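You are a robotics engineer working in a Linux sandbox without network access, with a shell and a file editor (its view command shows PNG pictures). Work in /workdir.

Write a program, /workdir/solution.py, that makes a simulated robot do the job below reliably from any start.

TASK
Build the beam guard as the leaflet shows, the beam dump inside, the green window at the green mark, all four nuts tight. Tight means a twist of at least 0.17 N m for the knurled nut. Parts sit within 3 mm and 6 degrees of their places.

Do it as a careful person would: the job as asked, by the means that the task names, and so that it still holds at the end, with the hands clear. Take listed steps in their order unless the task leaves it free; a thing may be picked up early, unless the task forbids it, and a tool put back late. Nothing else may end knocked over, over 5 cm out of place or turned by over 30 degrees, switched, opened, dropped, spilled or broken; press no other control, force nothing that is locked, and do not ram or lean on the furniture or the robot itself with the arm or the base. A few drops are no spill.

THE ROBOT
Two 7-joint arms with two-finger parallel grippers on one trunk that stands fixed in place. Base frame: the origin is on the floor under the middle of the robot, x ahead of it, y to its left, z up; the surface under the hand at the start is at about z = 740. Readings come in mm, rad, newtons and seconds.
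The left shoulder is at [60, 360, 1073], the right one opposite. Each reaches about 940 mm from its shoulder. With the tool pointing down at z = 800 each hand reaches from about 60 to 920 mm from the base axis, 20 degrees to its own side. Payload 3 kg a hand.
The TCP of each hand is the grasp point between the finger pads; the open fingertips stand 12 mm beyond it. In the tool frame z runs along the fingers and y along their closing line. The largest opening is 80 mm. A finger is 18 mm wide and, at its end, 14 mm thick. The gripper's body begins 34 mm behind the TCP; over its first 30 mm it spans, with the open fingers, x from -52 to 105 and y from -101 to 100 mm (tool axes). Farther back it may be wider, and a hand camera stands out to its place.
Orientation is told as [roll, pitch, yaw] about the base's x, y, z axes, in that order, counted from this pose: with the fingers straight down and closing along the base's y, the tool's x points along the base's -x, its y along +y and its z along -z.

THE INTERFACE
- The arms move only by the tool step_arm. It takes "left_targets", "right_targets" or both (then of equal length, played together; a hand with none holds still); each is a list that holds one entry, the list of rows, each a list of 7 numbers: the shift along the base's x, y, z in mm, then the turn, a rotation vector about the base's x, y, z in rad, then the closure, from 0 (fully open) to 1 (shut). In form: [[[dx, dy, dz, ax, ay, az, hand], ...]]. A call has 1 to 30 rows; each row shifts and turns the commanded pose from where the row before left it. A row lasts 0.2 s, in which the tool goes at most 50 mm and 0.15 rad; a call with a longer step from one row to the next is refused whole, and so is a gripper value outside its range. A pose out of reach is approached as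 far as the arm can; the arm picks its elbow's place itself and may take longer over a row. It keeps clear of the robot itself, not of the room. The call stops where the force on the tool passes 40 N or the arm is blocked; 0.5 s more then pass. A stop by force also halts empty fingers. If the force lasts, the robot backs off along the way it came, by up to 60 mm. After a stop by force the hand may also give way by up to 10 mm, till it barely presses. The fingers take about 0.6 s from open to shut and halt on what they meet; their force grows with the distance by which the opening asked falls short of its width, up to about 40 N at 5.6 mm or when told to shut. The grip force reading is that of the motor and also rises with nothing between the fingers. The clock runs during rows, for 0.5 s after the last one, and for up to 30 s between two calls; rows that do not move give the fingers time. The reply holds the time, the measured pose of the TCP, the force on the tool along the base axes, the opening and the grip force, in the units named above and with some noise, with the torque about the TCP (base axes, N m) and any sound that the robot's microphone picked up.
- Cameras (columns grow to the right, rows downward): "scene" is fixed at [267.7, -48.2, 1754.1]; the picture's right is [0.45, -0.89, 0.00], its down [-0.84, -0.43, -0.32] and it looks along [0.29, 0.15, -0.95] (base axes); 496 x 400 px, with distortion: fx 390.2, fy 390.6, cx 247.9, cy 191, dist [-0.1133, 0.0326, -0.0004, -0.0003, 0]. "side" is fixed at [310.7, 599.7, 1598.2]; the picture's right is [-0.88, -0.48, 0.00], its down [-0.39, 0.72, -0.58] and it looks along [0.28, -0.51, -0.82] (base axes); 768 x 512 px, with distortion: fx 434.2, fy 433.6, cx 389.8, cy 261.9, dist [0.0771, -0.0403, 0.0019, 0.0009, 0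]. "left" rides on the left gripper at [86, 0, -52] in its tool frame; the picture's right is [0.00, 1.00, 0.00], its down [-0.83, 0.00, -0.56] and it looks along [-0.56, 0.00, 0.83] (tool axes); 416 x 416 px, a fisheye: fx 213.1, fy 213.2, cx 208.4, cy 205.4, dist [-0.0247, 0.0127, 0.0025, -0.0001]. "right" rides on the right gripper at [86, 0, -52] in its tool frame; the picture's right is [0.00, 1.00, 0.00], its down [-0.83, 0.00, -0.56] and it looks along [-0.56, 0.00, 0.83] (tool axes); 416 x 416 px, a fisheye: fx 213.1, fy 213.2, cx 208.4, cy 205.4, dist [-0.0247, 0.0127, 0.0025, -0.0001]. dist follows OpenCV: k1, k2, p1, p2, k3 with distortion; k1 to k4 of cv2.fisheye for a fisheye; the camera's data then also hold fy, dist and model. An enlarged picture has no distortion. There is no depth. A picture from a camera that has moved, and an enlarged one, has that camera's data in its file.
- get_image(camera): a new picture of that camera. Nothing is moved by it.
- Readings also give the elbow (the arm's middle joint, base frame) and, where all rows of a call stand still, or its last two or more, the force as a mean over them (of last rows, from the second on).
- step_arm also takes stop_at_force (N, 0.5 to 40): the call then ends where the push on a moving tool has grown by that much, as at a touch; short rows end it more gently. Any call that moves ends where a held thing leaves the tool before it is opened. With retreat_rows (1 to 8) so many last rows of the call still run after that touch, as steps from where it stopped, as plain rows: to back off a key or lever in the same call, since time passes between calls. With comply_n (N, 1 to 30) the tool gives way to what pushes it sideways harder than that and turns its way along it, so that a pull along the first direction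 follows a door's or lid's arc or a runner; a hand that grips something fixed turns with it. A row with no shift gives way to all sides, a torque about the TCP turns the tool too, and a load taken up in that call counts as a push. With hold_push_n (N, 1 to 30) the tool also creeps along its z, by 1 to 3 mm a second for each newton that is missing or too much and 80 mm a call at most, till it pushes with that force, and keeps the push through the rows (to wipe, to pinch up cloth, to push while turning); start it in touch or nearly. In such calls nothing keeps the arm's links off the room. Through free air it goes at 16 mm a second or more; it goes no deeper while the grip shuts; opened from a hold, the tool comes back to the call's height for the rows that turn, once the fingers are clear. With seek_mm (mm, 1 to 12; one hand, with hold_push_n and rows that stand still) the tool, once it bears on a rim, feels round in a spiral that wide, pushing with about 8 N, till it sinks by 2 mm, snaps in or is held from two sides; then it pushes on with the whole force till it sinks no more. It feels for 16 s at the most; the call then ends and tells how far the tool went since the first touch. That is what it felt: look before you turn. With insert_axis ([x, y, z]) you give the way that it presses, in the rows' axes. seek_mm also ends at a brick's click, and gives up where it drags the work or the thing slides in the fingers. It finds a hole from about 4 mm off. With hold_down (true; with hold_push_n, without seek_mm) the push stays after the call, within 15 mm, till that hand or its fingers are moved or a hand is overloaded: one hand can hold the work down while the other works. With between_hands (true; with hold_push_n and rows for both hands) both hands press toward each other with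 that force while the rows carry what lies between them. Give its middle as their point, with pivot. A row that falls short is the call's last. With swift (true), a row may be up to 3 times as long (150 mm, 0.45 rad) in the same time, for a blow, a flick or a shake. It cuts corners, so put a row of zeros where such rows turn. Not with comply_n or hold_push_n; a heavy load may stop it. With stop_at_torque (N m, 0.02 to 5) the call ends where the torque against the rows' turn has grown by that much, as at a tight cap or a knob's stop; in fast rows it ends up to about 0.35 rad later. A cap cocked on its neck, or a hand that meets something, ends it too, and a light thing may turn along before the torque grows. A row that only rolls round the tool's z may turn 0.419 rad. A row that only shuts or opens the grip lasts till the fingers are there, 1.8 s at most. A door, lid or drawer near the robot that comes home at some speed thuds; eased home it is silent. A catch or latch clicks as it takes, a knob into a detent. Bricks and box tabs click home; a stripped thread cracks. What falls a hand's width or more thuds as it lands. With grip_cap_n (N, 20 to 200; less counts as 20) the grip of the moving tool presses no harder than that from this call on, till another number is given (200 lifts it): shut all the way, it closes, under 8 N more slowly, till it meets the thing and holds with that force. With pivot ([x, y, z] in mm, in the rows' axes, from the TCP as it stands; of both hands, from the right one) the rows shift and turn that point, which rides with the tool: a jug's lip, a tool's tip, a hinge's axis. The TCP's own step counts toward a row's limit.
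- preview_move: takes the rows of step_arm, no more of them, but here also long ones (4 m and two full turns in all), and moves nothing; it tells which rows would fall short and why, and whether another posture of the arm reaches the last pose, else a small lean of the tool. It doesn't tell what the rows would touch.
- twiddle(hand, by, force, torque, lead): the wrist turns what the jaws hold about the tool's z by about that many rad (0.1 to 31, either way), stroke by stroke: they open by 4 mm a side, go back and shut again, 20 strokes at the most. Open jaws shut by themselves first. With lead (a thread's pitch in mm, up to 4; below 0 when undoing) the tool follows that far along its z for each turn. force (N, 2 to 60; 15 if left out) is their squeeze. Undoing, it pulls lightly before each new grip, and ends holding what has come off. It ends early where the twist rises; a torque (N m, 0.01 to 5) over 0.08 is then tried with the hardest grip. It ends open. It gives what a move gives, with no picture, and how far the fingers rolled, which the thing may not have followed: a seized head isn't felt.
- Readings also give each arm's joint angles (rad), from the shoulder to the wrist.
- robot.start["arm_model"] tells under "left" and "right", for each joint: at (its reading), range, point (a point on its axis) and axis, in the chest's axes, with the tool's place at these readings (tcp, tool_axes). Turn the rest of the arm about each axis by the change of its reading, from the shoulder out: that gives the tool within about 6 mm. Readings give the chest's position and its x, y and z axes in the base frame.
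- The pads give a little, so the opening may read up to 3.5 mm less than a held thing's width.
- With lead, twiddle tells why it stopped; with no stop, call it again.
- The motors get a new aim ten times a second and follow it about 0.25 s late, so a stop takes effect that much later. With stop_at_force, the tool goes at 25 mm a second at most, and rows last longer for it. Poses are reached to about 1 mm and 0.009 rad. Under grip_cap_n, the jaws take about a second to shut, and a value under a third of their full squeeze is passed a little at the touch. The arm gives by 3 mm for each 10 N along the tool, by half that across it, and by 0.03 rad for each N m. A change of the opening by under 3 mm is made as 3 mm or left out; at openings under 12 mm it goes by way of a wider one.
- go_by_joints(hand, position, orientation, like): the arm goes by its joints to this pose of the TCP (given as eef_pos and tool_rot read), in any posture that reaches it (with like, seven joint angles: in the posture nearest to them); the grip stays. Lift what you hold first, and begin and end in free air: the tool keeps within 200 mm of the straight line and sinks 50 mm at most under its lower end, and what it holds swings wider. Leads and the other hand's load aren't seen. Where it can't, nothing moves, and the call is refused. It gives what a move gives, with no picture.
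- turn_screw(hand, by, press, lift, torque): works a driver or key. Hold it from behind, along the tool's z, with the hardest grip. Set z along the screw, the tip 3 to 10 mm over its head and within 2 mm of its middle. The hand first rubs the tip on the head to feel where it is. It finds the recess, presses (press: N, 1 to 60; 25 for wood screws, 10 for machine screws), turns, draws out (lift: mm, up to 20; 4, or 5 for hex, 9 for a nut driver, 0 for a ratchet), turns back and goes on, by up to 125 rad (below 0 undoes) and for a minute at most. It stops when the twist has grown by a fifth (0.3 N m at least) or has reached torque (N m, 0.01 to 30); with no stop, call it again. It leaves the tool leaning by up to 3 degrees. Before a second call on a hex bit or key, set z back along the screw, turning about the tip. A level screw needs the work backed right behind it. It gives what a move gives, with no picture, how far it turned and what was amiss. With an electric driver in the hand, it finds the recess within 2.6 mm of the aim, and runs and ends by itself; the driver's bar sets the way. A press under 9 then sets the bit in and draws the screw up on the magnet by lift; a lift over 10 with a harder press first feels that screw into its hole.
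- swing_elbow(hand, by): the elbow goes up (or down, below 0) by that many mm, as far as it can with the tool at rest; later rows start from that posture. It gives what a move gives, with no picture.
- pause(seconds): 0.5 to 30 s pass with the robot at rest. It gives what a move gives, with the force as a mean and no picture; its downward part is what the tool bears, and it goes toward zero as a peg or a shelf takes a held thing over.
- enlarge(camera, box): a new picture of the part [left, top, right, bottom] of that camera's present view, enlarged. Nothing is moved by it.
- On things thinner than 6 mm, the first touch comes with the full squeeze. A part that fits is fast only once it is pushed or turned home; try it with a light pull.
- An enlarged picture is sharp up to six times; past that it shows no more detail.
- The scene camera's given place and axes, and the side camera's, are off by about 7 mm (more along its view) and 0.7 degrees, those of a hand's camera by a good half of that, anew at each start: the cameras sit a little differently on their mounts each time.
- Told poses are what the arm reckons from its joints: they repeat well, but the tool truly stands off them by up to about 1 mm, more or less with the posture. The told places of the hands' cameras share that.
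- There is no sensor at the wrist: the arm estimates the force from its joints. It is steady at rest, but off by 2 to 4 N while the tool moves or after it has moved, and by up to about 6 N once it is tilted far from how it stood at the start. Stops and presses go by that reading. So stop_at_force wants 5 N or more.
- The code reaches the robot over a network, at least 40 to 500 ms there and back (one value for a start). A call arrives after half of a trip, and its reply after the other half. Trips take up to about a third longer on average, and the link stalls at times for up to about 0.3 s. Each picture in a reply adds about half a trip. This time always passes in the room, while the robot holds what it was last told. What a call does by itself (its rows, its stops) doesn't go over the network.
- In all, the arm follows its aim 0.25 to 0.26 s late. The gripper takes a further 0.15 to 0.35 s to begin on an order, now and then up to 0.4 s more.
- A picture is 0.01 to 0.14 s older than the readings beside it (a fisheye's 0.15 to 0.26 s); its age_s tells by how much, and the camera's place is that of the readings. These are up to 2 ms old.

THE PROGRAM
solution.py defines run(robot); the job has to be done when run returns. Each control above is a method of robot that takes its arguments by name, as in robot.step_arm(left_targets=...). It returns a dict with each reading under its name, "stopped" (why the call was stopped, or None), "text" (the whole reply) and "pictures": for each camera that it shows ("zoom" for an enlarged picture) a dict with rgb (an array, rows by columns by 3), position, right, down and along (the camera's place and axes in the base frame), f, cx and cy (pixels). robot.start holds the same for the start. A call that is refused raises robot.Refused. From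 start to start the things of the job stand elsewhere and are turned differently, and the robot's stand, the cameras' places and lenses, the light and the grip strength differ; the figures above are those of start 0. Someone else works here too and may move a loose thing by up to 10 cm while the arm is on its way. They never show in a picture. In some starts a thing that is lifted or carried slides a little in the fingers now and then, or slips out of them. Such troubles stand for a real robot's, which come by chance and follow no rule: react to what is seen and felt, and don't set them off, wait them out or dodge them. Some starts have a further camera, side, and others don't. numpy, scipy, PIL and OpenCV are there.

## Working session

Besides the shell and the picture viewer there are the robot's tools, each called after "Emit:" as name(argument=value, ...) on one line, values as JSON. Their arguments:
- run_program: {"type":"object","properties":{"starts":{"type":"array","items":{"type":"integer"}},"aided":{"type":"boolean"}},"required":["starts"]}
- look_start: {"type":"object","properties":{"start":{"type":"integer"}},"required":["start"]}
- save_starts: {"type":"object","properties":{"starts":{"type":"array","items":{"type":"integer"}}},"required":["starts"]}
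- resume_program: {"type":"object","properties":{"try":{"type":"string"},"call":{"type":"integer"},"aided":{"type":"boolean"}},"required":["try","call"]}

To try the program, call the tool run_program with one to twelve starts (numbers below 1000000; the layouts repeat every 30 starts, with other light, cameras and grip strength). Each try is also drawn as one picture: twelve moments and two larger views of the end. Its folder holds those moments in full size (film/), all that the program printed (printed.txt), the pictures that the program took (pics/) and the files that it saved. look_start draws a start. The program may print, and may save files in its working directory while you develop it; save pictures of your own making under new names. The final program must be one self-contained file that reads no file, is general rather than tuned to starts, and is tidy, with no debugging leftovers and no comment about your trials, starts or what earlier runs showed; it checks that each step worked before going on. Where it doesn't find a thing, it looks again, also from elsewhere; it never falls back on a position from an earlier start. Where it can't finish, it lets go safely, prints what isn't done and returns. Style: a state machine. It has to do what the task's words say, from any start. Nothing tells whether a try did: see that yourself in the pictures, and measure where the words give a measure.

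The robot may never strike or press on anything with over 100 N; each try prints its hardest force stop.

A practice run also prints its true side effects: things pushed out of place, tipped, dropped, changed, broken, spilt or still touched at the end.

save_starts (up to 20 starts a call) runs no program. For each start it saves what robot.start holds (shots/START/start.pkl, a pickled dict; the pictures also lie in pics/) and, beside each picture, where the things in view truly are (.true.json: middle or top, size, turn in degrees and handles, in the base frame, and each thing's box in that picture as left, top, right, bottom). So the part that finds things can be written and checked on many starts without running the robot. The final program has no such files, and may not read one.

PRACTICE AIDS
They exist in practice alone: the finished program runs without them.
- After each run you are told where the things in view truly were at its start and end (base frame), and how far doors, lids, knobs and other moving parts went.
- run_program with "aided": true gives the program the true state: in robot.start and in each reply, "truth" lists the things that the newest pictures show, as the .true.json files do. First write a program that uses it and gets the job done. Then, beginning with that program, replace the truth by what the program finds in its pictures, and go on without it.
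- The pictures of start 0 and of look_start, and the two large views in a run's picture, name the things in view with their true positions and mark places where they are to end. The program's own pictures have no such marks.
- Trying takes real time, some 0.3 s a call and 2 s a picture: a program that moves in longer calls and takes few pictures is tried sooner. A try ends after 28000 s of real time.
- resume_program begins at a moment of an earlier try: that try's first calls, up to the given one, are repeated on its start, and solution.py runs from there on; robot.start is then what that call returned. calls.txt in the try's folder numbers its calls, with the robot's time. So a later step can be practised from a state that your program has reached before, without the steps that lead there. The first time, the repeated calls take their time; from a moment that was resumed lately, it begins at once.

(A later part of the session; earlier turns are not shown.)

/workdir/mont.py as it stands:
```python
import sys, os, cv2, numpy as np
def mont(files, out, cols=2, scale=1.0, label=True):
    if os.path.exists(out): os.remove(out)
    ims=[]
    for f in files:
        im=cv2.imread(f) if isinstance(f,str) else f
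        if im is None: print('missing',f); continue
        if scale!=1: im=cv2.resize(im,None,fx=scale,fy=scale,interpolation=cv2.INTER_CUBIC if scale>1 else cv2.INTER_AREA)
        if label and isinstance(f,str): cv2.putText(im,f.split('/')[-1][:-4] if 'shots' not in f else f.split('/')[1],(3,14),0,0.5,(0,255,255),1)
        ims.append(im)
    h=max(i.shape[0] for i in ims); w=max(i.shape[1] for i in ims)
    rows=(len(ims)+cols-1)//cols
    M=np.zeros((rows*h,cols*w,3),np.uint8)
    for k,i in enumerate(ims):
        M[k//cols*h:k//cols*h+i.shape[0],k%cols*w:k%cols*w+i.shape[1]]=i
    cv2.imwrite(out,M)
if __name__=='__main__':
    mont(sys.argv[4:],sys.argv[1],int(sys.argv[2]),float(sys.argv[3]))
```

```bash
cd /workdir; cat $(ls -d runs/* | tail -1)/printed.txt
```

```text
go 3.7 [ 0.4  0.2 -0.2] [-4.  2.  2.] [0.3 1.  1.1]
pause 4.8 [ 0.1 -0.  -0.5] [0. 0. 2.] [0.1 0.9 0.6]
pause 5.8 [ 0.1 -0.  -0.4] [0. 0. 2.] [0.3 0.7 0.9]
pause 6.9 [ 0.1 -0.  -0.4] [0. 0. 2.] [0.2 0.8 0.6]
pause 7.9 [ 0.1 -0.  -0.4] [0. 0. 2.] [0.1 1.  0.8]
pause 9.0 [ 0.1 -0.  -0.4] [0. 0. 2.] [0.1 0.8 0.6]
pause3 12.5 [ 0.1 -0.  -0.4] [0. 0. 2.] [0.  0.8 0.6]
zero 13.3 [ 0.1 -0.  -0.4] [0. 0. 2.] [0.1 0.8 0.5]
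zero 14.1 [ 0.1 -0.  -0.4] [0. 0. 2.] [0.  0.6 0.6]
zero 14.8 [ 0.1 -0.  -0.4] [0. 0. 2.] [0.2 0.7 0.7]
(0.2, 0, 0) 15.6 [-0.1 -0.  -0.4] [0. 0. 2.] [0.1 0.8 0.6]
(0.2, 0, 0) 16.3 [-0.3 -0.  -0.4] [0. 0. 2.] [0.1 0.9 0.6]
(0.2, 0, 0) 17.1 [-0.5 -0.  -0.4] [0. 0. 2.] [0.1 0.9 0.7]
(0.2, 0, 0) 17.8 [ 0.4  0.3 -0.4] [0. 0. 2.] [0.7 1.1 0.9]
(0.2, 0, 0) 18.6 [ 0.1  0.3 -0.5] [0. 0. 2.] [0.5 1.  0.8]
(-0.2, 0, 0) 19.4 [ 0.3  0.3 -0.5] [0. 0. 2.] [0.7 1.2 0.9]
(-0.2, 0, 0) 20.1 [ 0.5  0.3 -0.5] [0. 0. 2.] [0.7 1.1 0.7]
(-0.2, 0, 0) 20.9 [-0.  -0.3 -0.6] [0. 0. 2.] [0.8 1.7 0.9]
(-0.2, 0, 0) 21.6 [ 0.3 -0.3 -0.5] [0. 0. 2.] [0.8 1.4 0.7]
(-0.2, 0, 0) 22.4 [ 0.4 -0.3 -0.5] [0. 0. 2.] [0.8 1.7 0.5]
(0, 0.5, 0) 23.1 [ 0.4 -0.8 -0.5] [0. 0. 2.] [0.8 1.5 1. ]
(0, 0.5, 0) 23.9 [-0.2  0.1 -0.3] [0. 0. 2.] [0.6 1.1 0.6]
(0, 0.5, 0) 24.7 [ 0.9 -0.2 -0.6] [0. 0. 2.] [0.5 1.7 0.2]
(0, 0.5, 0) 25.4 [ 0.1  0.2 -0.4] [0. 0. 2.] [ 0.3  1.5 -0.2]
(0, -0.5, 0) 26.2 [ 0.5 -0.3 -0.5] [0. 0. 2.] [0.3 1.3 0.1]
(0, -0.5, 0) 26.9 [ 0.4  0.2 -0.4] [0. 0. 2.] [0.1 1.4 0. ]
(0, -0.5, 0) 27.7 [ 0.8 -0.1 -0.6] [0. 0. 2.] [0.4 1.4 0. ]
(0, -0.5, 0) 28.5 [-0.1 -0.1 -0.5] [0. 0. 2.] [ 0.6  1.8 -0.3]
(0, 0, -10) 29.2 [-0.1 -0.2 -0.2] [0. 0. 2.] [-0.8  2.1  0. ]
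(0, 0, -10) 30.0 [-0.1  0.1 -0.5] [0. 0. 2.] [0.1 0.4 0.3]
(0, 0, -10) 30.7 [0.1 0.3 0. ] [0. 0. 2.] [-0.2  1.4  0.7]
(0, 0, -10) 31.5 [ 0.1 -0.3 -0.3] [-0.  1.  2.] [0.1 0.7 2.3]
(0, 0, 10) 32.2 [ 0.1 -0.4 -0.7] [0. 0. 2.] [-0.5  0.6  0.8]
(0, 0, 10) 33.0 [ 0.  -0.2 -0.1] [0. 0. 2.] [-0.2  2.8 -0.3]
(0, 0, 10) 33.8 [-0.2 -0.6 -1. ] [-0.  1.  2.] [0.1 1.1 0.2]
(0, 0, 10) 34.5 [ 0.2 -0.4 -0.6] [-0.  1.  2.] [ 0.5  0.  -0.5]
('slow', (0, 0, -10)) 37.1 [ 0.4 -0.1 -0.2] [0. 0. 2.] [0.1 0.6 0.8]
('slow', (0, 0, -10)) 39.6 [ 0.4 -0.2 -0.7] [-0.  1.  2.] [1.7 0.8 0.8]
('slow', (0, 0, -10)) 42.2 [ 0.7 -0.1 -0.6] [0. 0. 2.] [ 0.7 -0.4 -1. ]
('slow', (0, 0, 10)) 44.8 [ 0.4 -0.1 -0.1] [0. 0. 2.] [ 0.8 -1.6  0. ]
('slow', (0, 0, 10)) 47.3 [-0.1  0.4 -0.2] [0. 0. 2.] [ 0.1 -0.9 -0.8]
('slow', (0, 0, 10)) 49.9 [-0.1  0.  -0.7] [0. 0. 2.] [-0.2 -0.8 -0.5]
('tail', (3, 0, 0)) 51.2 [ 0.2 -0.4 -0.7] [0. 0. 2.] [-0.2 -1.1 -0.1]
('tail', (0, 3, 0)) 52.6 [ 0.  -0.2 -0.2] [0. 0. 2.] [ 0.5 -0.8 -0.4]
('tail', (-3, 0, 0)) 53.9 [ 0.7  0.  -0.4] [0. 0. 2.] [ 0.3 -0.1 -0.2]
('tail', (0, -3, 0)) 55.3 [ 0.3 -0.1 -0.4] [0. 0. 2.] [ 0.9  0.  -0.3]
('tail', (3, 0, 0)) 56.7 [-0.2  0.2 -0.3] [0. 0. 2.] [ 0.4  0.1 -0.5]
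('tail', (0, 3, 0)) 58.0 [ 0.   0.  -0.3] [0. 0. 2.] [1.2 0.4 0. ]
('tail', (-3, 0, 0)) 59.4 [ 0.5 -0.1 -0.4] [0. 0. 2.] [2.  0.7 0.1]
('tail', (0, -3, 0)) 60.7 [ 0.3 -0.4 -0.5] [0. 0. 2.] [1.4 0.8 0.1]
0 (array([-0.3,  0.6,  0.5]), array([0., 0., 0.])) [ 87.5    0.67 -52.1 ] [-562.4     1.38  826.9 ] [   0.6 1000.    -1.2] [0.379, 0.377, 0.243, 1.808, -0.108, 0.969, 0.663]
1.5 (array([ 0. , -1.1,  0.3]), array([-0., -0., -0.])) [ 85.75   1.25 -52.33] [-563.62   -0.14  826.08] [  0.22 999.99   0.5 ] [0.194, 0.4, 0.449, 1.812, -0.209, 0.976, -0.768]
3.0 (array([-0.2,  0.2,  0.5]), array([-0., -0.,  0.])) [ 85.34  -0.13 -52.23] [-562.35   -1.29  826.98] [  -0.18 1000.03    1.3 ] [-0.002, 0.454, 0.675, 1.803, -0.333, 1.0, -2.192]
1.5 (array([-0.6,  0.6,  0.2]), array([ 0.01,  0.  , -0.  ])) [ 86.02   0.7  -52.03] [-563.77    1.    825.94] [  1.82 999.99  -0.11] [0.199, 0.4, 0.443, 1.808, -0.195, 0.976, -0.778]
0 (array([ 1.1, -0.6,  0.3]), array([ 0., -0.,  0.])) [ 87.49   0.45 -52.28] [-563.56    1.84  826.13] [  -0.   1000.01   -2.2 ] [0.393, 0.375, 0.223, 1.81, -0.099, 0.963, 0.654]
-1.5 (array([0.3, 0.1, 0. ]), array([ 0.01,  0.  , -0.  ])) [ 87.05  -1.32 -52.37] [-560.63    1.6   828.11] [   0.96 1000.06   -1.3 ] [0.67, 0.367, -0.084, 1.815, 0.042, 0.96, 2.072]
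```

```bash
cd /workdir; df -h . | tail -1; cat > dev/core0.py <<'EOF'
import numpy as np, cv2, time, os, pickle
from scipy.spatial.transform import Rotation
DOWN=np.diag([-1.,1,-1])
TABLE=740.0
def rot(v): return Rotation.from_rotvec(v).as_matrix()
def rotvec(R): return Rotation.from_matrix(R).as_rotvec()
def rz(a): return rot([0,0,a])
def tool(yaw,tilt=0.0): return rz(yaw)@rot([0,tilt,0])@DOWN
_a=np.arcsin(0.5627)
CAM_AT=np.array([86.5,0,-52.0]); CAM_AXES=np.array([[0,1,0],[-np.cos(_a),0,-np.sin(_a)],[-np.sin(_a),0,np.cos(_a)]]).T
class View:
    def __init__(s,pic,at=None,axes=None):
        s.pic=pic; s.rgb=pic['rgb']
        s.at=np.array(pic['position'],float) if at is None else at
        s.axes=Rotation.from_matrix(np.array([pic['right'],pic['down'],pic['along']]).T).as_matrix() if axes is None else axes
        s.f=np.array([pic['f'],pic.get('fy',pic['f'])]); s.c=np.array([pic['cx'],pic['cy']]); s.model=pic.get('model'); s.dist=pic.get('dist')
    def project(s,P):
        q=(np.asarray(P,float)-s.at)@s.axes
        if s.model=='fisheye':
            r=np.maximum(np.hypot(q[...,0],q[...,1]),1e-9); t=np.arctan2(r,q[...,2]); k=s.dist; t2=t*t
            n=q[...,:2]*(t*(1+t2*(k[0]+t2*(k[1]+t2*(k[2]+t2*k[3]))))/r)[...,None]
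        else:
            n=q[...,:2]/np.maximum(q[...,2:],1e-3)
            if s.model=='radial':
                r2=(n*n).sum(-1,keepdims=True); n=n*(1+r2*(s.dist[0]+r2*s.dist[1]))
        return n*s.f+s.c
class Rec:
    def __init__(s,robot):
        s.robot=robot; s.start=robot.start; s.Refused=robot.Refused; s.log=[]; s.tag=None; s.truth=robot.start.get('truth')
    def __getattr__(s,name):
        def call(**k):
            d=getattr(s.robot,name)(**k)
            if d.get('truth'): s.truth=d['truth']
            e={a:b for a,b in d.items() if a!='pictures'}
            e['pictures']={c:{**p,'rgb':cv2.imencode('.png',p['rgb'])[1]} for c,p in d.get('pictures',{}).items()}
            s.log.append((s.tag,name,k,e)); return d
        return call
    def save(s): pickle.dump(s.log,open('log.pkl','wb'))
class Arm:
    def __init__(s,robot,side):
        s.robot=robot; s.side=side; s.closure=0.0; s.read(robot.start); s.sync()
        s.lens={k:v for k,v in robot.start['pictures'][side].items()}
    def read(s,d):
        s.d=d; s.pos=np.array(d[s.side+'_eef_pos']); s.rot=Rotation.from_euler('xyz',d[s.side+'_tool_rot']).as_matrix()@DOWN
        s.force=np.array(d[s.side+'_ft_force']); s.gap=d[s.side+'_finger_gap']
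    def sync(s): s.p=s.pos.copy(); s.R=s.rot.copy()
    def go(s,p=None,R=None,step=40,turn=0.14,gap=None,rest=0,**k):
        p=s.p if p is None else np.array(p,float); R=s.R if R is None else R
        if gap is not None: s.closure=float(np.clip(1-gap/80,0,1))
        dp=p-s.p; rv=rotvec(R@s.R.T)
        n=int(max(1,np.ceil(np.linalg.norm(dp)/step),np.ceil(np.linalg.norm(rv)/turn)))
        rows=[[*map(float,dp/n),*map(float,rv/n),s.closure]]*n+[[0]*6+[s.closure]]*rest
        while rows:
            d=s.robot.step_arm(**{s.side+'_targets':[rows[:30]]},**k); s.read(d); rows=rows[30:]
            if d['stopped']: break
        s.p,s.R=p,R
        if d['stopped'] or np.linalg.norm(s.pos-p)>4 or k.keys()&{'comply_n','hold_push_n'}: s.sync()
        return d
    def zoom(s,P,tag=None):
        s.robot.tag=tag
        u=View(s.lens,s.pos+s.rot@CAM_AT,s.rot@CAM_AXES).project(P)
        lo=np.clip(u.min(0),0,410); hi=np.clip(u.max(0),6,416)
        d=s.robot.enlarge(camera=s.side,box=[int(lo[0]),int(lo[1]),int(hi[0])+1,int(hi[1])+1]); s.robot.tag=None
        return View(d['pictures']['zoom'])
    def raw(s,tag=None):
        s.robot.tag=tag; d=s.robot.get_image(camera=s.side); s.robot.tag=None
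        return View(d['pictures'][s.side])
def box(c,h,yaw=0):
    return np.array(c)+np.array([[x,y,z] for x in(-1,1) for y in(-1,1) for z in(-1,1)])*h@rz(yaw).T
def things(robot,name): return [t for t in robot.truth if t['name']==name]
EOF
cat > dev/ld.py <<'EOF'
import pickle,cv2,glob,sys,numpy as np
sys.path.insert(0,'/workdir'); sys.path.insert(0,'/workdir/dev')
from mont import mont
np.set_printoptions(suppress=True,precision=2,linewidth=200)
def rundir(run): return glob.glob(f'/workdir/runs/{int(run):03d}_*')[0] if not isinstance(run,str) else run
def load(run): return pickle.load(open(rundir(run)+'/log.pkl','rb'))
def pics(run,pre=''):
    out=[]
    for tag,name,k,e in load(run):
        for c,p in e['pictures'].items():
            if str(tag).startswith(pre): out.append((tag,{**p,'rgb':cv2.imdecode(p['rgb'],1),'camera':k.get('camera')}))
    return out
def show(items,out='/workdir/tmp/a.png',cols=4,scale=1.0):
    ims=[]
    for tag,p in items:
        im=np.ascontiguousarray((p['rgb'] if isinstance(p,dict) else p)[...,::-1]).copy()
        if scale!=1: im=cv2.resize(im,None,fx=scale,fy=scale,interpolation=cv2.INTER_CUBIC if scale>1 else cv2.INTER_AREA)
        cv2.putText(im,str(tag),(3,14),0,0.45,(0,255,255),1); ims.append(im)
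    mont(ims,out,cols)
EOF
cat dev/core0.py > solution.py; cat >> solution.py <<'EOF'
def run(robot):
    robot=Rec(robot)
    try: main(robot)
    finally: robot.save()
def main(robot):
    T=list(robot.truth); get=lambda n:[t for t in T if t['name']==n]
    L=Arm(robot,'left'); A=Arm(robot,'right')
    b=get('guard base')[0]; B=np.array([*b['centre'][:2],752.]); by=np.radians(b['yaw'])
    for arm,other,s in((L,A,1),(A,L,-1)):
        other.go([400,-s*480,1080],DOWN)
        az=np.arctan2(B[1]-s*360,B[0]-60)
        for k,(yaw,z,tilt,off) in enumerate([(s*1.5,980,0,50),(0,1000,0,50),(0,950,0,30),(0,1000,0.4,130),(0,990,-0.3,-30),(-s*1.5,980,0,50),(-s*3.0,980,0,50),(-s*1.5,1000,0,80)]):
            R=tool(az+yaw,tilt); arm.go(np.array([*B[:2],z])+rz(az+yaw)@[off,0,0],R,rest=3)
            arm.zoom(box(B,[92,92,0],by),f'cal {arm.side} {k}')
            for sx in(-1,1):
                for sy in(-1,1):
                    if k in(0,1,3,5): arm.zoom(box(B+rz(by)@[64*sx,64*sy,124],[12,12,8]),f'tip {arm.side} {k} {sx} {sy}')
            if k in (1,5): 
                for sx in(-1,1): arm.zoom(box(B+rz(by)@[64*sx,64*sx,0],[30,30,0]),f'pocket {arm.side} {k} {sx}')
                arm.zoom(box(B,[30,30,0]),f'centre {arm.side} {k}')
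        arm.go([500,s*100,1050],DOWN)
    A.go([400,-480,1080],DOWN)
    for name,i,h,top in(('beam dump',0,28,776),('slotted post',3,22,850),('guard roof',0,90,750),('knurled nut',0,18,754),('knurled nut',1,18,762)):
        c=np.array([*get(name)[i]['centre'][:2],top]); yw=np.radians(get(name)[i]['yaw'])
        for off,z in((86,max(top+100,920)),(0,max(top+60,900))):
            L.go([L.p[0],L.p[1],950]); L.go([c[0]+off-(30 if name=='slotted post' and off else 0),c[1],z+(50 if h>50 else 0)],DOWN,rest=3); L.zoom(box(c,[h,h,5],yw),f'part {name} {i} {off}')
            if h>50:
                L.zoom(box(c+[0,0,15],[35,35,15]),f'part ring {off}'); L.zoom(box(c+rz(yw)@[64,64,-7],[20,20,0]),f'part hole {off}')
    L.go([420,220,1000],DOWN,rest=2)
    A.go([420,-200,1050],DOWN)
    A.go([420,-60,1010],rot([np.pi/2,0,0])@tool(0)@rot([0,0.0,0]),rest=3); A.raw('hand a')
    A.zoom(box(L.pos+[-20,0,60],[110,0,100]),'hand a zoom')
    L.go(R=tool(np.pi/2-0.3),rest=2);A.zoom(box(L.pos+[-20,0,60],[130,0,100]),'hand b zoom')
    L.go(R=tool(-np.pi/2),gap=20,rest=4);A.zoom(box(L.pos+[-20,0,60],[130,0,100]),'hand c zoom');L.raw('hand own')
    L.go(R=tool(-np.pi),gap=80,rest=4);A.zoom(box(L.pos+[-20,0,60],[130,0,100]),'hand d zoom')
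EOF
```

```text
/dev/vda        252G  1.5G   80G   2% /
```

Emit:
run_program(starts=[0], aided=true)

```text
start 0: the program ran to its end; ended at 116 s after 127 calls; force stops 0; side effects: none; picture: runs/006_start0/film.png
truly, at the start (base frame, mm): guard base middle [590.0, 39.0, 809.0], turned -87.0 degrees; beam dump middle [663.0, 267.0, 758.0], turned -107.0 degrees; guard panel middle [660.0, -135.0, 798.0], turned -90.0 degrees; guard panel middle [534.0, -135.0, 798.0], turned -90.0 degrees; guard panel middle [618.0, -135.0, 798.0], turned -90.0 degrees; laser window middle [576.0, -135.0, 798.0], turned -90.0 degrees; slotted post middle [633.0, -252.0, 795.0], turned -58.0 degrees; slotted post middle [390.0, -141.0, 795.0], turned -40.0 degrees; slotted post middle [455.0, -65.0, 795.0], turned 148.0 degrees; slotted post middle [751.0, 254.0, 795.0], turned -40.0 degrees; guard roof middle [416.0, 331.0, 755.0], turned 18.0 degrees; knurled nut middle [337.0, 162.0, 747.0], turned -78.0 degrees; knurled nut middle [445.0, 121.0, 755.0], turned -97.0 degrees; knurled nut middle [363.0, 37.0, 747.0], turned 69.0 degrees; knurled nut middle [368.0, -51.0, 747.0], turned 153.0 degrees; end stop middle [567.0, -330.0, 767.0], turned 0.0 degrees
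truly, at the end (base frame, mm): guard base middle [590.0, 39.0, 809.0], turned -87.0 degrees; beam dump middle [663.0, 267.0, 758.0], turned -107.0 degrees; guard panel middle [660.0, -135.0, 798.0], turned -90.0 degrees; guard panel middle [534.0, -135.0, 798.0], turned -90.0 degrees; guard panel middle [618.0, -135.0, 798.0], turned -90.0 degrees; laser window middle [576.0, -135.0, 798.0], turned -90.0 degrees; slotted post middle [633.0, -252.0, 795.0], turned -58.0 degrees; slotted post middle [390.0, -141.0, 795.0], turned -40.0 degrees; slotted post middle [455.0, -65.0, 795.0], turned 148.0 degrees; slotted post middle [751.0, 254.0, 795.0], turned -40.0 degrees; guard roof middle [416.0, 331.0, 755.0], turned 18.0 degrees; knurled nut middle [337.0, 162.0, 747.0], turned -78.0 degrees; knurled nut middle [445.0, 121.0, 755.0], turned -97.0 degrees; knurled nut middle [363.0, 37.0, 747.0], turned 69.0 degrees; knurled nut middle [368.0, -51.0, 747.0], turned 153.0 degrees; nut board middle [443.0, 100.0, 747.0], turned -97.0 degrees
```

```bash
cd /workdir/dev; python3 -c "
from ld import *
show(pics(6,'part'),cols=5,scale=0.85); show(pics(6,'hand'),'/workdir/tmp/b.png',3)"
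```

```text
(no output)
```

View /workdir/tmp/a.png

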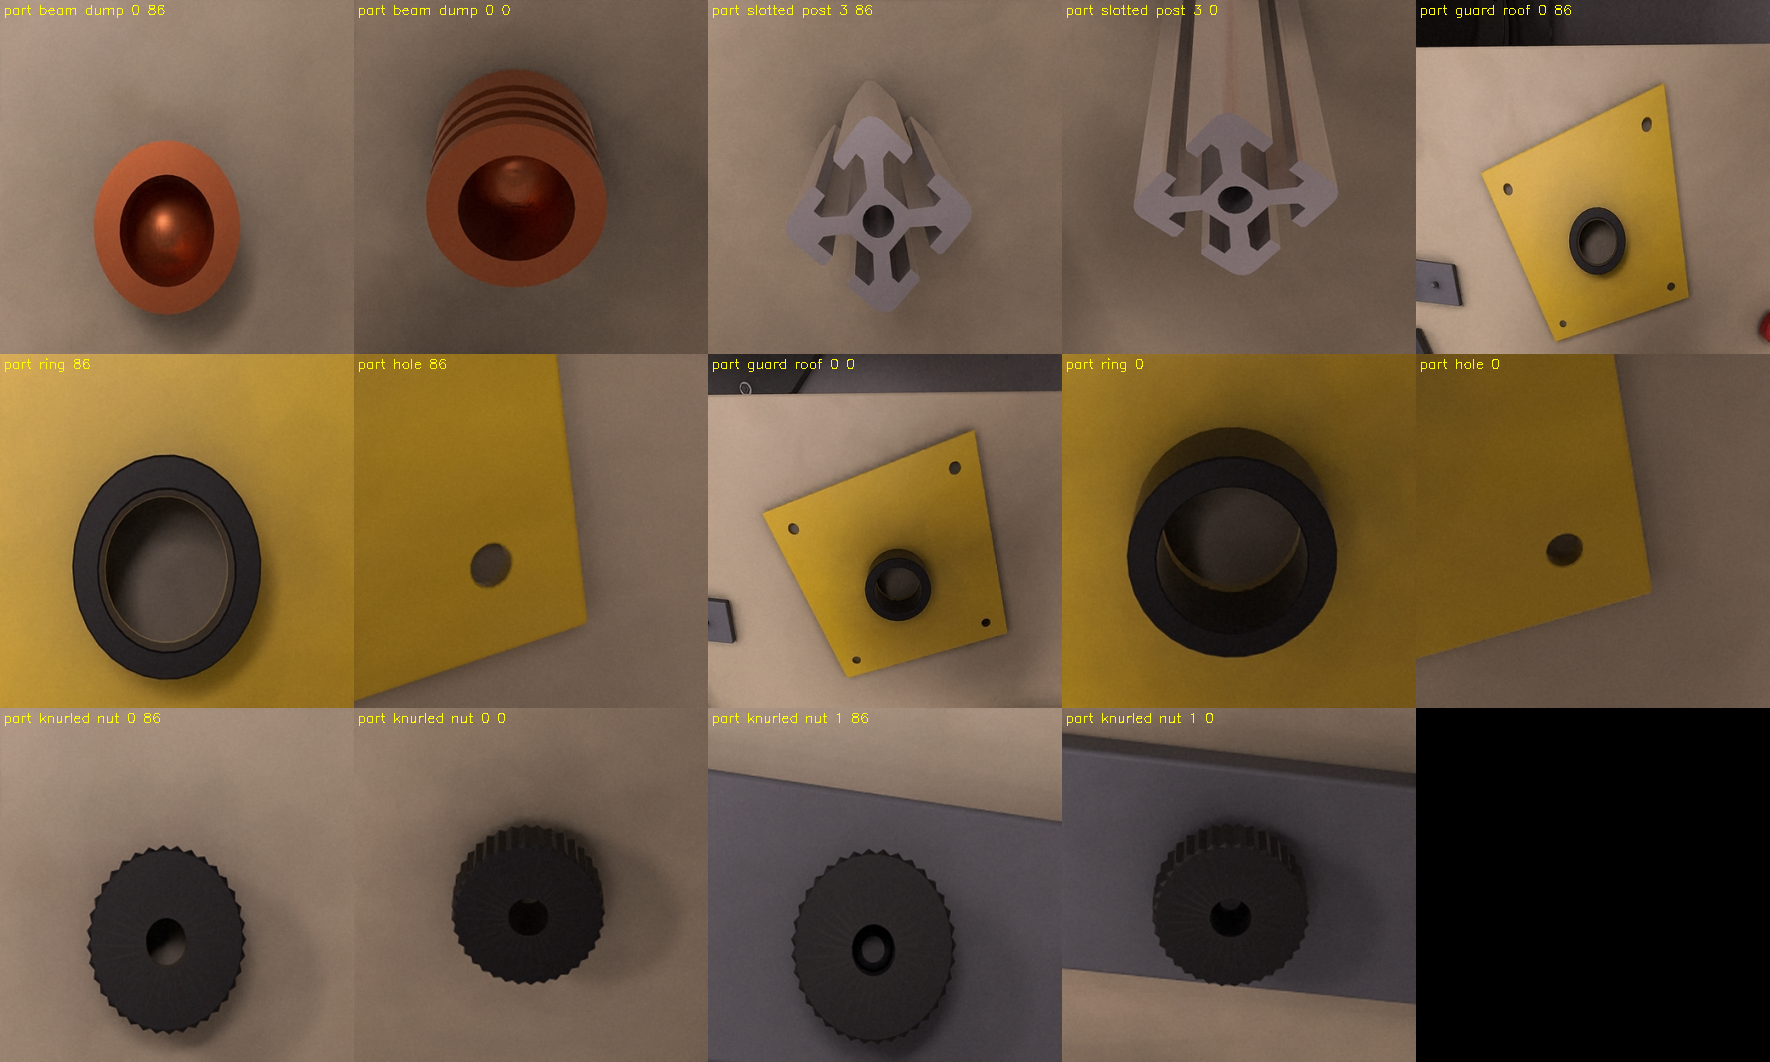

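View /workdir/tmp/b.png

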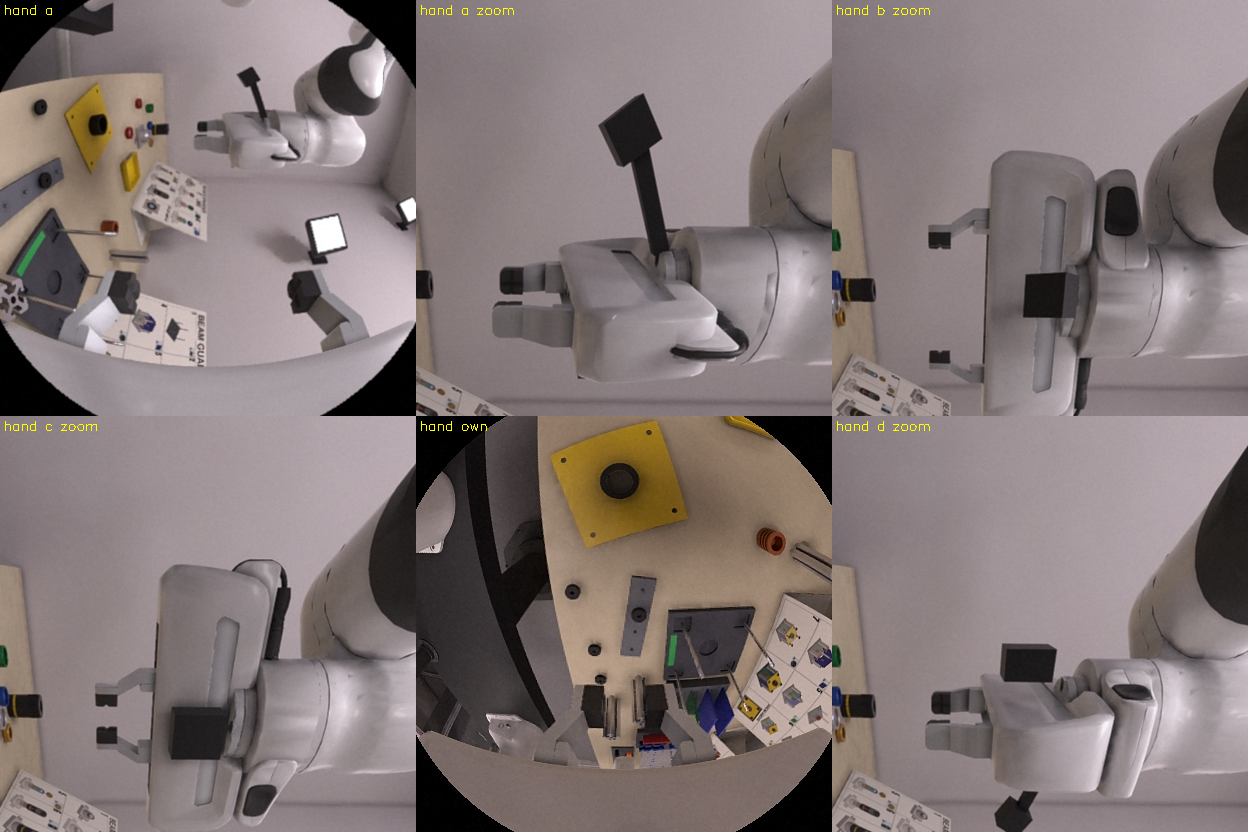

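```bash
cd /workdir/dev; cat > t1.py <<'EOF'
from ld import *
from core0 import *
def rect(v,c,half,yaw,n=400):
    g=(np.arange(n)+0.5)/n*2*half-half
    P=np.array(c)+np.stack([*np.meshgrid(g,-g),np.zeros((n,n))],-1)@rz(yaw).T
    u=(v.project(P)-0.5).astype(np.float32)
    return cv2.remap(v.rgb,u[...,0],u[...,1],cv2.INTER_CUBIC)
def st(im): 
    lo,hi=np.percentile(im,[0.5,99]); return np.clip((im-lo)/(hi-lo)*255,0,255).astype(np.uint8)
if __name__=='__main__':
    D=dict(pics(6)); by=np.radians(-87); B=np.array([590,39,752.])
    it=[('base',st(rect(View(D['cal left 2']),B,100,by))),('pocket',st(rect(View(D['pocket left 1 1']),B+rz(by)@[64,64,0],30,by))),('pocket',st(rect(View(D['pocket left 5 -1']),B+rz(by)@[-64,-64,0],30,by))),('centre',st(rect(View(D['centre left 1']),B,30,by))),
    ('post',st(rect(View(D['part slotted post 3 86']),[751,254,850],20,np.radians(-40))))]
    it+=[(k,D[k]) for k in ('tip left 1 1 1','tip left 1 -1 -1','tip left 0 -1 1')]
    show(it)
EOF
python3 t1.py
```

```text
(no output)
```

View /workdir/tmp/a.png

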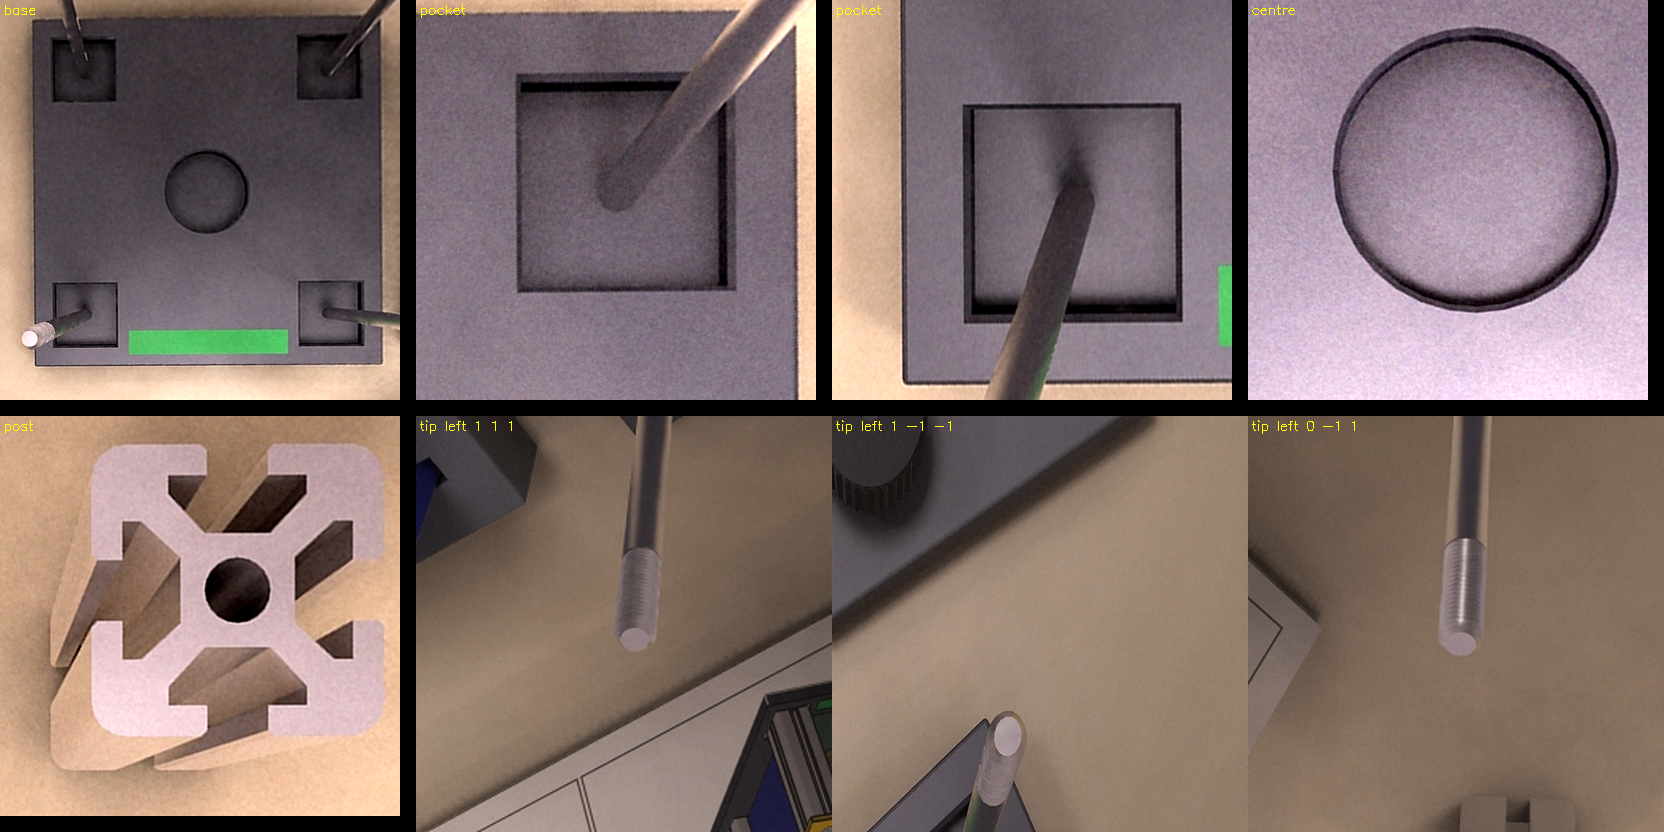

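```bash
cd /workdir/dev; cat > fit0.py <<'EOF'
from core0 import *
LIGHT=np.ones(3)/3; DARK=-LIGHT; ANY=np.zeros(3)
GREEN=np.array([-.5,1,-.5]); YELLOW=np.array([.5,.5,-1]); BLUE=-YELLOW; RED=np.array([1,-.5,-.5])
def line(a,b,tone,pitch=3.0):
    a,b=np.array(a,float),np.array(b,float); L=np.linalg.norm(b-a); n=max(1,int(L/pitch))
    t=(np.arange(n)+0.5)[:,None]/n
    return np.hstack([a+t*(b-a),np.tile((b-a)/L,(n,1)),np.tile(tone,(n,1))])
def polygon(xy,z,tone,pitch=3.0):
    return np.vstack([line([*xy[i-1],z],[*xy[i],z],tone,pitch) for i in range(len(xy))])
def rectangle(x,y,hx,hy): return [(x-hx,y-hy),(x+hx,y-hy),(x+hx,y+hy),(x-hx,y+hy)]
def circle(x,y,z,r,tone,n=36):
    a=np.arange(n)*2*np.pi/n; c,s=np.cos(a),np.sin(a)
    return np.column_stack([x+r*c,y+r*s,z+0*a,-s,c,0*a,np.tile(tone,(n,1))])
def flanks(x,y,z0,z1,r,eye,tone,pitch=3.0):
    d=eye[:2]-(x,y); L=np.linalg.norm(d); a=np.arctan2(d[1],d[0]); b=np.arccos(min(r/L,1))
    p=[(x+r*np.cos(a+s*b),y+r*np.sin(a+s*b)) for s in(1,-1)]
    return np.vstack([line([*p[0],z0],[*p[0],z1],tone,pitch),line([*p[1],z1],[*p[1],z0],tone,pitch)])
def logimg(v):
    if not hasattr(v,'log'): v.log=np.log(v.rgb.astype(np.float32)+12)
    return v.log
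def find_edges(v,P,T,W,reach):
    u=v.project(P); t=v.project(P+0.1*T)-u; t/=np.maximum(np.linalg.norm(t,axis=1,keepdims=True),1e-9)
    n=np.column_stack([t[:,1],-t[:,0]])
    d=P-v.at; dist=np.linalg.norm(d,axis=1)
    side=np.cross(T,d); side/=np.maximum(np.linalg.norm(side,axis=1,keepdims=True),1e-9)
    scale=np.abs(((v.project(P+0.1*side)-u)*n).sum(1))*10
    half=np.maximum(reach*scale,2.5); K=int(np.clip(np.ceil(np.median(half)/0.7),5,40)); step=half/K
    s=np.arange(-K-3,K+4)[None,:]*step[:,None]
    G=u[:,None,None]+s[:,:,None,None]*n[:,None,None]+np.arange(-2,3)[None,None,:,None]*t[:,None,None]-0.5
    G=G.reshape(len(P),-1,2).astype(np.float32)
    prof=cv2.remap(logimg(v),G[...,0],G[...,1],cv2.INTER_LINEAR,borderMode=cv2.BORDER_REPLICATE).reshape(len(P),-1,5,3).mean(2)
    g=(2*(prof[:,3:-1]-prof[:,1:-3])+prof[:,4:]-prof[:,:-4])/3
    e=np.where(np.abs(W).sum(1,keepdims=True)>0,(g*W[:,None]).sum(2),np.linalg.norm(g,axis=2)/1.7)
    peak=(e[:,1:-1]>=e[:,:-2])&(e[:,1:-1]>e[:,2:])
    k=np.argmax(np.where(peak,e[:,1:-1],-1)*np.exp(-0.7*(np.arange(-K,K+1)/K)**2),1)+1; i=np.arange(len(P))
    a,b,c=e[i,k-1],e[i,k],e[i,k+1]
    off=(k-K-1+np.clip(0.5*(a-c)/np.minimum(a-2*b+c,-1e-9),-.5,.5))*step
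    h,w=v.rgb.shape[:2]
    inside=(u[:,0]>3)&(u[:,0]<w-3)&(u[:,1]>3)&(u[:,1]<h-3)&(d@v.axes[:,2]>0)
    strength=np.where(peak[i,k-1]&inside,b,0)
    return u+off[:,None]*n,n,strength,scale,inside
def draw(v,P,col=(255,0,0),im=None):
    im=v.rgb.copy() if im is None else im
    for u in v.project(P):
        if np.abs(u).max()<3000: cv2.circle(im,(int((u[0]-.5)*16),int((u[1]-.5)*16)),12,col,-1,cv2.LINE_AA,4)
    return im
EOF
cat > t2.py <<'EOF'
from ld import *
from fit0 import *
from scipy.optimize import least_squares
import sys
side=sys.argv[1]
items=[(t,p) for t,p in pics(6) if t and t.split()[0] in('cal','tip','pocket','centre') and t.split()[1]==side]
V=[View(p) for t,p in items]
for v in V: v.at0,v.axes0=v.at.copy(),v.axes.copy()
names='cx cy cz rx ry rz bx by bz byaw btx bty half thick s gy ghx ghy rodr tipr top pock cen pxo pyo'.split()
x0=np.array([0,0,0,0,0,0,590,39,740,np.radians(-87),0,0,88,12,62,-76,40,6,3,2,139,16.5,21.5,0,0])
def model(g,eye):
    E=[];h=g['half'];z=g['thick']
    for k in range(4):
        R=rz(k*np.pi/2); e=eye@R; zz=0 if e[0]>h else z
        E.append(line(R@[h,-h+3,zz],R@[h,h-3,zz],DARK,(2*h-6)/30.5))
    E.append(polygon(rectangle(0,g['gy'],g['ghx'],g['ghy']),z,GREEN,3.07))
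    for sx in(-1,1):
        for sy in(-1,1):
            x,y=sx*g['s'],sy*g['s']
            E.append(flanks(x,y,g['top']-14,g['top']-2,g['rodr'],eye,ANY,1.9))
            E.append(flanks(x,y,40,120,g['rodr'],eye,ANY,7.9))
            E.append(circle(x,y,g['top'],g['tipr'],ANY,12))
            E.append(polygon(rectangle(x,y,g['pock'],g['pock']),z,DARK,3.9))
    E.append(circle(0,0,z,g['cen'],DARK))
    return E
def setup(x):
    g=dict(zip(names,x)); R=rot([g['btx'],g['bty'],0])@rz(g['byaw']); t=x[6:9]; out=[]
    for v in V:
        Rt=v.axes0@CAM_AXES.T; v.at=v.at0+Rt@x[:3]; v.axes=Rt@rot(x[3:6])@CAM_AXES
        v.c=np.array([v.pic['cx'],v.pic['cy']])+x[-2:]
        if not hasattr(v,'eye'): v.eye=(v.at-t)@R
        E=np.vstack(model(g,v.eye)); out.append((E[:,:3]@R.T+t,E[:,3:6]@R.T,E[:,6:]))
    return out
x=x0.copy()
for reach,free in [(8,range(10)),(4,range(10)),(2,range(12)),(1.2,range(23)),(0.8,range(25)),(0.6,range(25))]:
    free=[i for i in free if i!=12]
    F=[find_edges(v,*m,reach) for v,m in zip(V,setup(x))]
    def res(y,split=False):
        xx=x.copy(); xx[free]=y
        r=[(((v.project(m[0])-f[0])*f[1]).sum(1)/f[3])[f[2]>0.06] for v,m,f in zip(V,setup(xx),F)]
        return r if split else np.concatenate(r+[(xx-x0)[:3]*0.01,(xx-x0)[12:]*0.1])
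    s=least_squares(res,x[free],loss='cauchy',f_scale=reach/4,x_scale='jac',max_nfev=8); x[free]=s.x
    print(reach,np.median(np.abs(s.fun)).round(3),len(s.fun))
print({n:round(float(a*(1000 if n in('rx','ry','rz','btx','bty') else 57.3 if n=='byaw' else 1)),2) for n,a in zip(names,x)})
print([(t,round(float(np.median(np.abs(r))),2)) for (t,p),r in zip(items,res(x[free],True)) if t.startswith('cal')])
M=setup(x); show([(items[i][0],draw(V[i],M[i][0])) for i in (0,1,2,5,10,11,13,14)])
EOF
time python3 t2.py right; python3 t2.py left
```

```text
8 0.492 4789
4 0.275 4906
2 0.243 4820
1.2 0.198 4697
0.8 0.191 4679
0.6 0.175 4624
{'cx': 2.72, 'cy': -4.04, 'cz': 1.36, 'rx': -0.63, 'ry': -3.58, 'rz': -8.44, 'bx': 589.14, 'by': 40.36, 'bz': 746.28, 'byaw': -86.79, 'btx': 0.31, 'bty': -0.17, 'half': 88.0, 'thick': 7.64, 's': 61.93, 'gy': -76.14, 'ghx': 40.28, 'ghy': 6.04, 'rodr': 2.97, 'tipr': 2.04, 'top': 132.69, 'pock': 16.27, 'cen': 21.29, 'pxo': 0.05, 'pyo': 0.14}
[('cal right 0', 0.14), ('cal right 1', 0.11), ('cal right 2', 0.17), ('cal right 3', 0.45), ('cal right 4', 0.41), ('cal right 5', 0.17), ('cal right 6', 0.21), ('cal right 7', 0.23)]
8 0.53 4585
4 0.252 4902
2 0.209 4829
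1.2 0.153 4774
0.8 0.131 4772
0.6 0.121 4779
{'cx': 4.24, 'cy': -0.39, 'cz': -4.43, 'rx': -7.93, 'ry': 7.12, 'rz': -3.94, 'bx': 590.52, 'by': 39.91, 'bz': 751.48, 'byaw': -86.39, 'btx': 0.42, 'bty': -0.42, 'half': 88.0, 'thick': 1.95, 's': 62.01, 'gy': -76.11, 'ghx': 40.18, 'ghy': 6.08, 'rodr': 3.0, 'tipr': 1.99, 'top': 127.57, 'pock': 16.41, 'cen': 21.37, 'pxo': 0.43, 'pyo': 0.07}
[('cal left 0', 0.09), ('cal left 1', 0.1), ('cal left 2', 0.12), ('cal left 3', 0.3), ('cal left 4', 0.16), ('cal left 5', 0.13), ('cal left 6', 0.2), ('cal left 7', 0.12)]
real	0m21.386s
user	0m23.221s
sys	0m0.322s
```

```bash
cd /workdir/dev; cat > t3.py <<'EOF'
from ld import *
K=np.array([[213.1,0,208.4],[0,213.2,205.4],[0,0,1]]); D=np.array([-0.0247, 0.0127, 0.0025, -0.0001])
n=0
for tag,name,k,e in load(6)+load(6)[:0]:
    if name=='enlarge' and (tag.startswith('cal left') or tag.startswith('part') and n%3==0 or tag.startswith('tip left 1')):
        l,t,r,b=k['box']; p=e['pictures']['zoom']
        c=cv2.fisheye.undistortPoints(np.array([[[l,t],[r,t],[l,b],[r,b]]],float),K,D)[0]
        m=cv2.fisheye.undistortPoints(np.array([[[l,(t+b)/2],[r,(t+b)/2],[(l+r)/2,t],[(l+r)/2,b]]],float),K,D)[0]
        a=np.vstack([c,m])
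        print(tag,k['box'],'all',a.min(0),a.max(0),'got',np.array([-p['cx'],-p['cy']])/p['f'],np.array([416-p['cx'],416-p['cy']])/p['f'],p['f'],e['text'][:12])
    n+=1
EOF
python3 t3.py
```

```text
cal left 0 [113, 11, 302, 193] all [-0.73 -1.48] [ 0.71 -0.06] got [-0.73 -1.49] [ 0.71 -0.05] 289.8 1.36 times; 
cal left 1 [118, 17, 294, 185] all [-0.66 -1.37] [ 0.62 -0.1 ] got [-0.66 -1.37] [ 0.62 -0.1 ] 325.6 1.53 times; 
tip left 1 -1 -1 [208, 0, 254, 39] all [-0.   -1.51] [ 0.34 -1.01] got [-0.09 -1.51] [ 0.42 -1.01] 826.3 3.88 times; 
tip left 1 -1 1 [286, 126, 323, 165] all [ 0.39 -0.44] [ 0.64 -0.2 ] got [ 0.38 -0.46] [ 0.65 -0.19] 1551.9 7.28 times; 
tip left 1 1 -1 [85, 90, 127, 131] all [-0.75 -0.7 ] [-0.42 -0.39] got [-0.75 -0.71] [-0.42 -0.38] 1261.8 5.92 times; 
tip left 1 1 1 [174, 191, 208, 228] all [-0.16 -0.07] [-0.    0.11] got [-0.22 -0.11] [0.05 0.15] 1551.9 7.28 times; 
cal left 2 [104, 21, 305, 214] all [-0.77 -1.37] [0.7  0.04] got [-0.77 -1.4 ] [0.7  0.08] 282.0 1.32 times; 
cal left 3 [124, 41, 293, 204] all [-0.55 -1.07] [ 0.55 -0.01] got [-0.55 -1.09] [0.55 0.01] 378.8 1.78 times; 
cal left 4 [113, 16, 294, 179] all [-0.71 -1.4 ] [ 0.62 -0.12] got [-0.71 -1.43] [ 0.62 -0.1 ] 313.3 1.47 times; 
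cal left 5 [113, 14, 297, 190] all [-0.71 -1.43] [ 0.65 -0.07] got [-0.71 -1.44] [ 0.65 -0.07] 304.1 1.43 times; 
cal left 6 [114, 18, 295, 190] all [-0.69 -1.37] [ 0.62 -0.07] got [-0.69 -1.38] [ 0.62 -0.06] 316.4 1.48 times; 
cal left 7 [116, 0, 294, 166] all [-0.74 -1.65] [ 0.68 -0.19] got [-0.76 -1.65] [ 0.7  -0.19] 284.9 1.34 times; 
part ring 86 [177, 50, 244, 110] all [-0.18 -0.92] [ 0.21 -0.48] got [-0.2  -0.92] [ 0.23 -0.48] 956.2 4.49 times; 
part hole 0 [252, 162, 284, 189] all [ 0.21 -0.22] [ 0.38 -0.08] got [ 0.16 -0.28] [ 0.43 -0.01] 1551.9 7.28 times; 
part knurled nut 0 86 [187, 58, 233, 100] all [-0.12 -0.84] [ 0.14 -0.54] got [-0.14 -0.84] [ 0.16 -0.54] 1383.3 6.49 times; 
part knurled nut 0 0 [187, 143, 231, 186] all [-0.1 -0.3] [ 0.11 -0.09] got [-0.13 -0.33] [ 0.14 -0.06] 1551.9 7.28 times; 
part knurled nut 1 86 [188, 58, 233, 100] all [-0.12 -0.84] [ 0.14 -0.54] got [-0.14 -0.84] [ 0.16 -0.54] 1383.3 6.49 times; 
part knurled nut 1 0 [189, 147, 232, 189] all [-0.09 -0.28] [ 0.11 -0.08] got [-0.12 -0.31] [ 0.14 -0.05] 1551.9 7.28 times; 
```

```bash
cd /workdir; cat >> dev/core0.py <<'EOF'
def window(s,lo,hi,tag=None):
    s.robot.tag=tag
    g=np.stack([*np.meshgrid(np.linspace(lo[0],hi[0],5),np.linspace(lo[1],hi[1],5)),np.ones((5,5))],-1)
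    u=View(s.lens,np.zeros(3),np.eye(3)).project(g)
    b=np.clip(np.round([u[:,0,0].max(),u[0,:,1].max(),u[:,-1,0].min(),u[-1,:,1].min()]),0,416)
    d=s.robot.enlarge(camera=s.side,box=[int(x) for x in b]); s.robot.tag=None
    return View(d['pictures']['zoom'])
def zoom(s,P,tag=None):
    q=(np.array(P)-s.pos-s.rot@CAM_AT)@(s.rot@CAM_AXES); n=q[:,:2]/np.maximum(q[:,2:],1)
    lo,hi=np.clip(n.min(0),-1.3,1.1),np.clip(n.max(0),-1.1,1.3)
    return window(s,lo,hi,tag)
Arm.window=window; Arm.zoom=zoom
EOF
cat dev/core0.py > solution.py; cat >> solution.py <<'EOF'
def run(robot):
    robot=Rec(robot)
    try: main(robot)
    finally: robot.save()
def main(robot):
    L=Arm(robot,'left'); A=Arm(robot,'right')
    L.go([L.p[0],L.p[1],1130]); A.go([A.p[0],A.p[1],1130])
    L.go([436,190,1130],DOWN); A.go([436,-240,1130],DOWN)
    for x in (436,680):
        for arm in (L,A): arm.go([x,arm.p[1],1130],rest=2)
        for arm in (L,A):
            arm.raw(f'raw {arm.side} {x}')
            for j,y in enumerate((-1.2,-0.6)):
                for i,xx in enumerate((-0.95,-0.05)):
                    arm.window((xx,y),(xx+1,y+1),f'survey {arm.side} {x} {j} {i}')
    L.go([350,560,1100]); A.go([350,-560,1100],rest=2)
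    robot.tag='scene'; robot.get_image(camera='scene')
EOF
```

```text
(no output)
```

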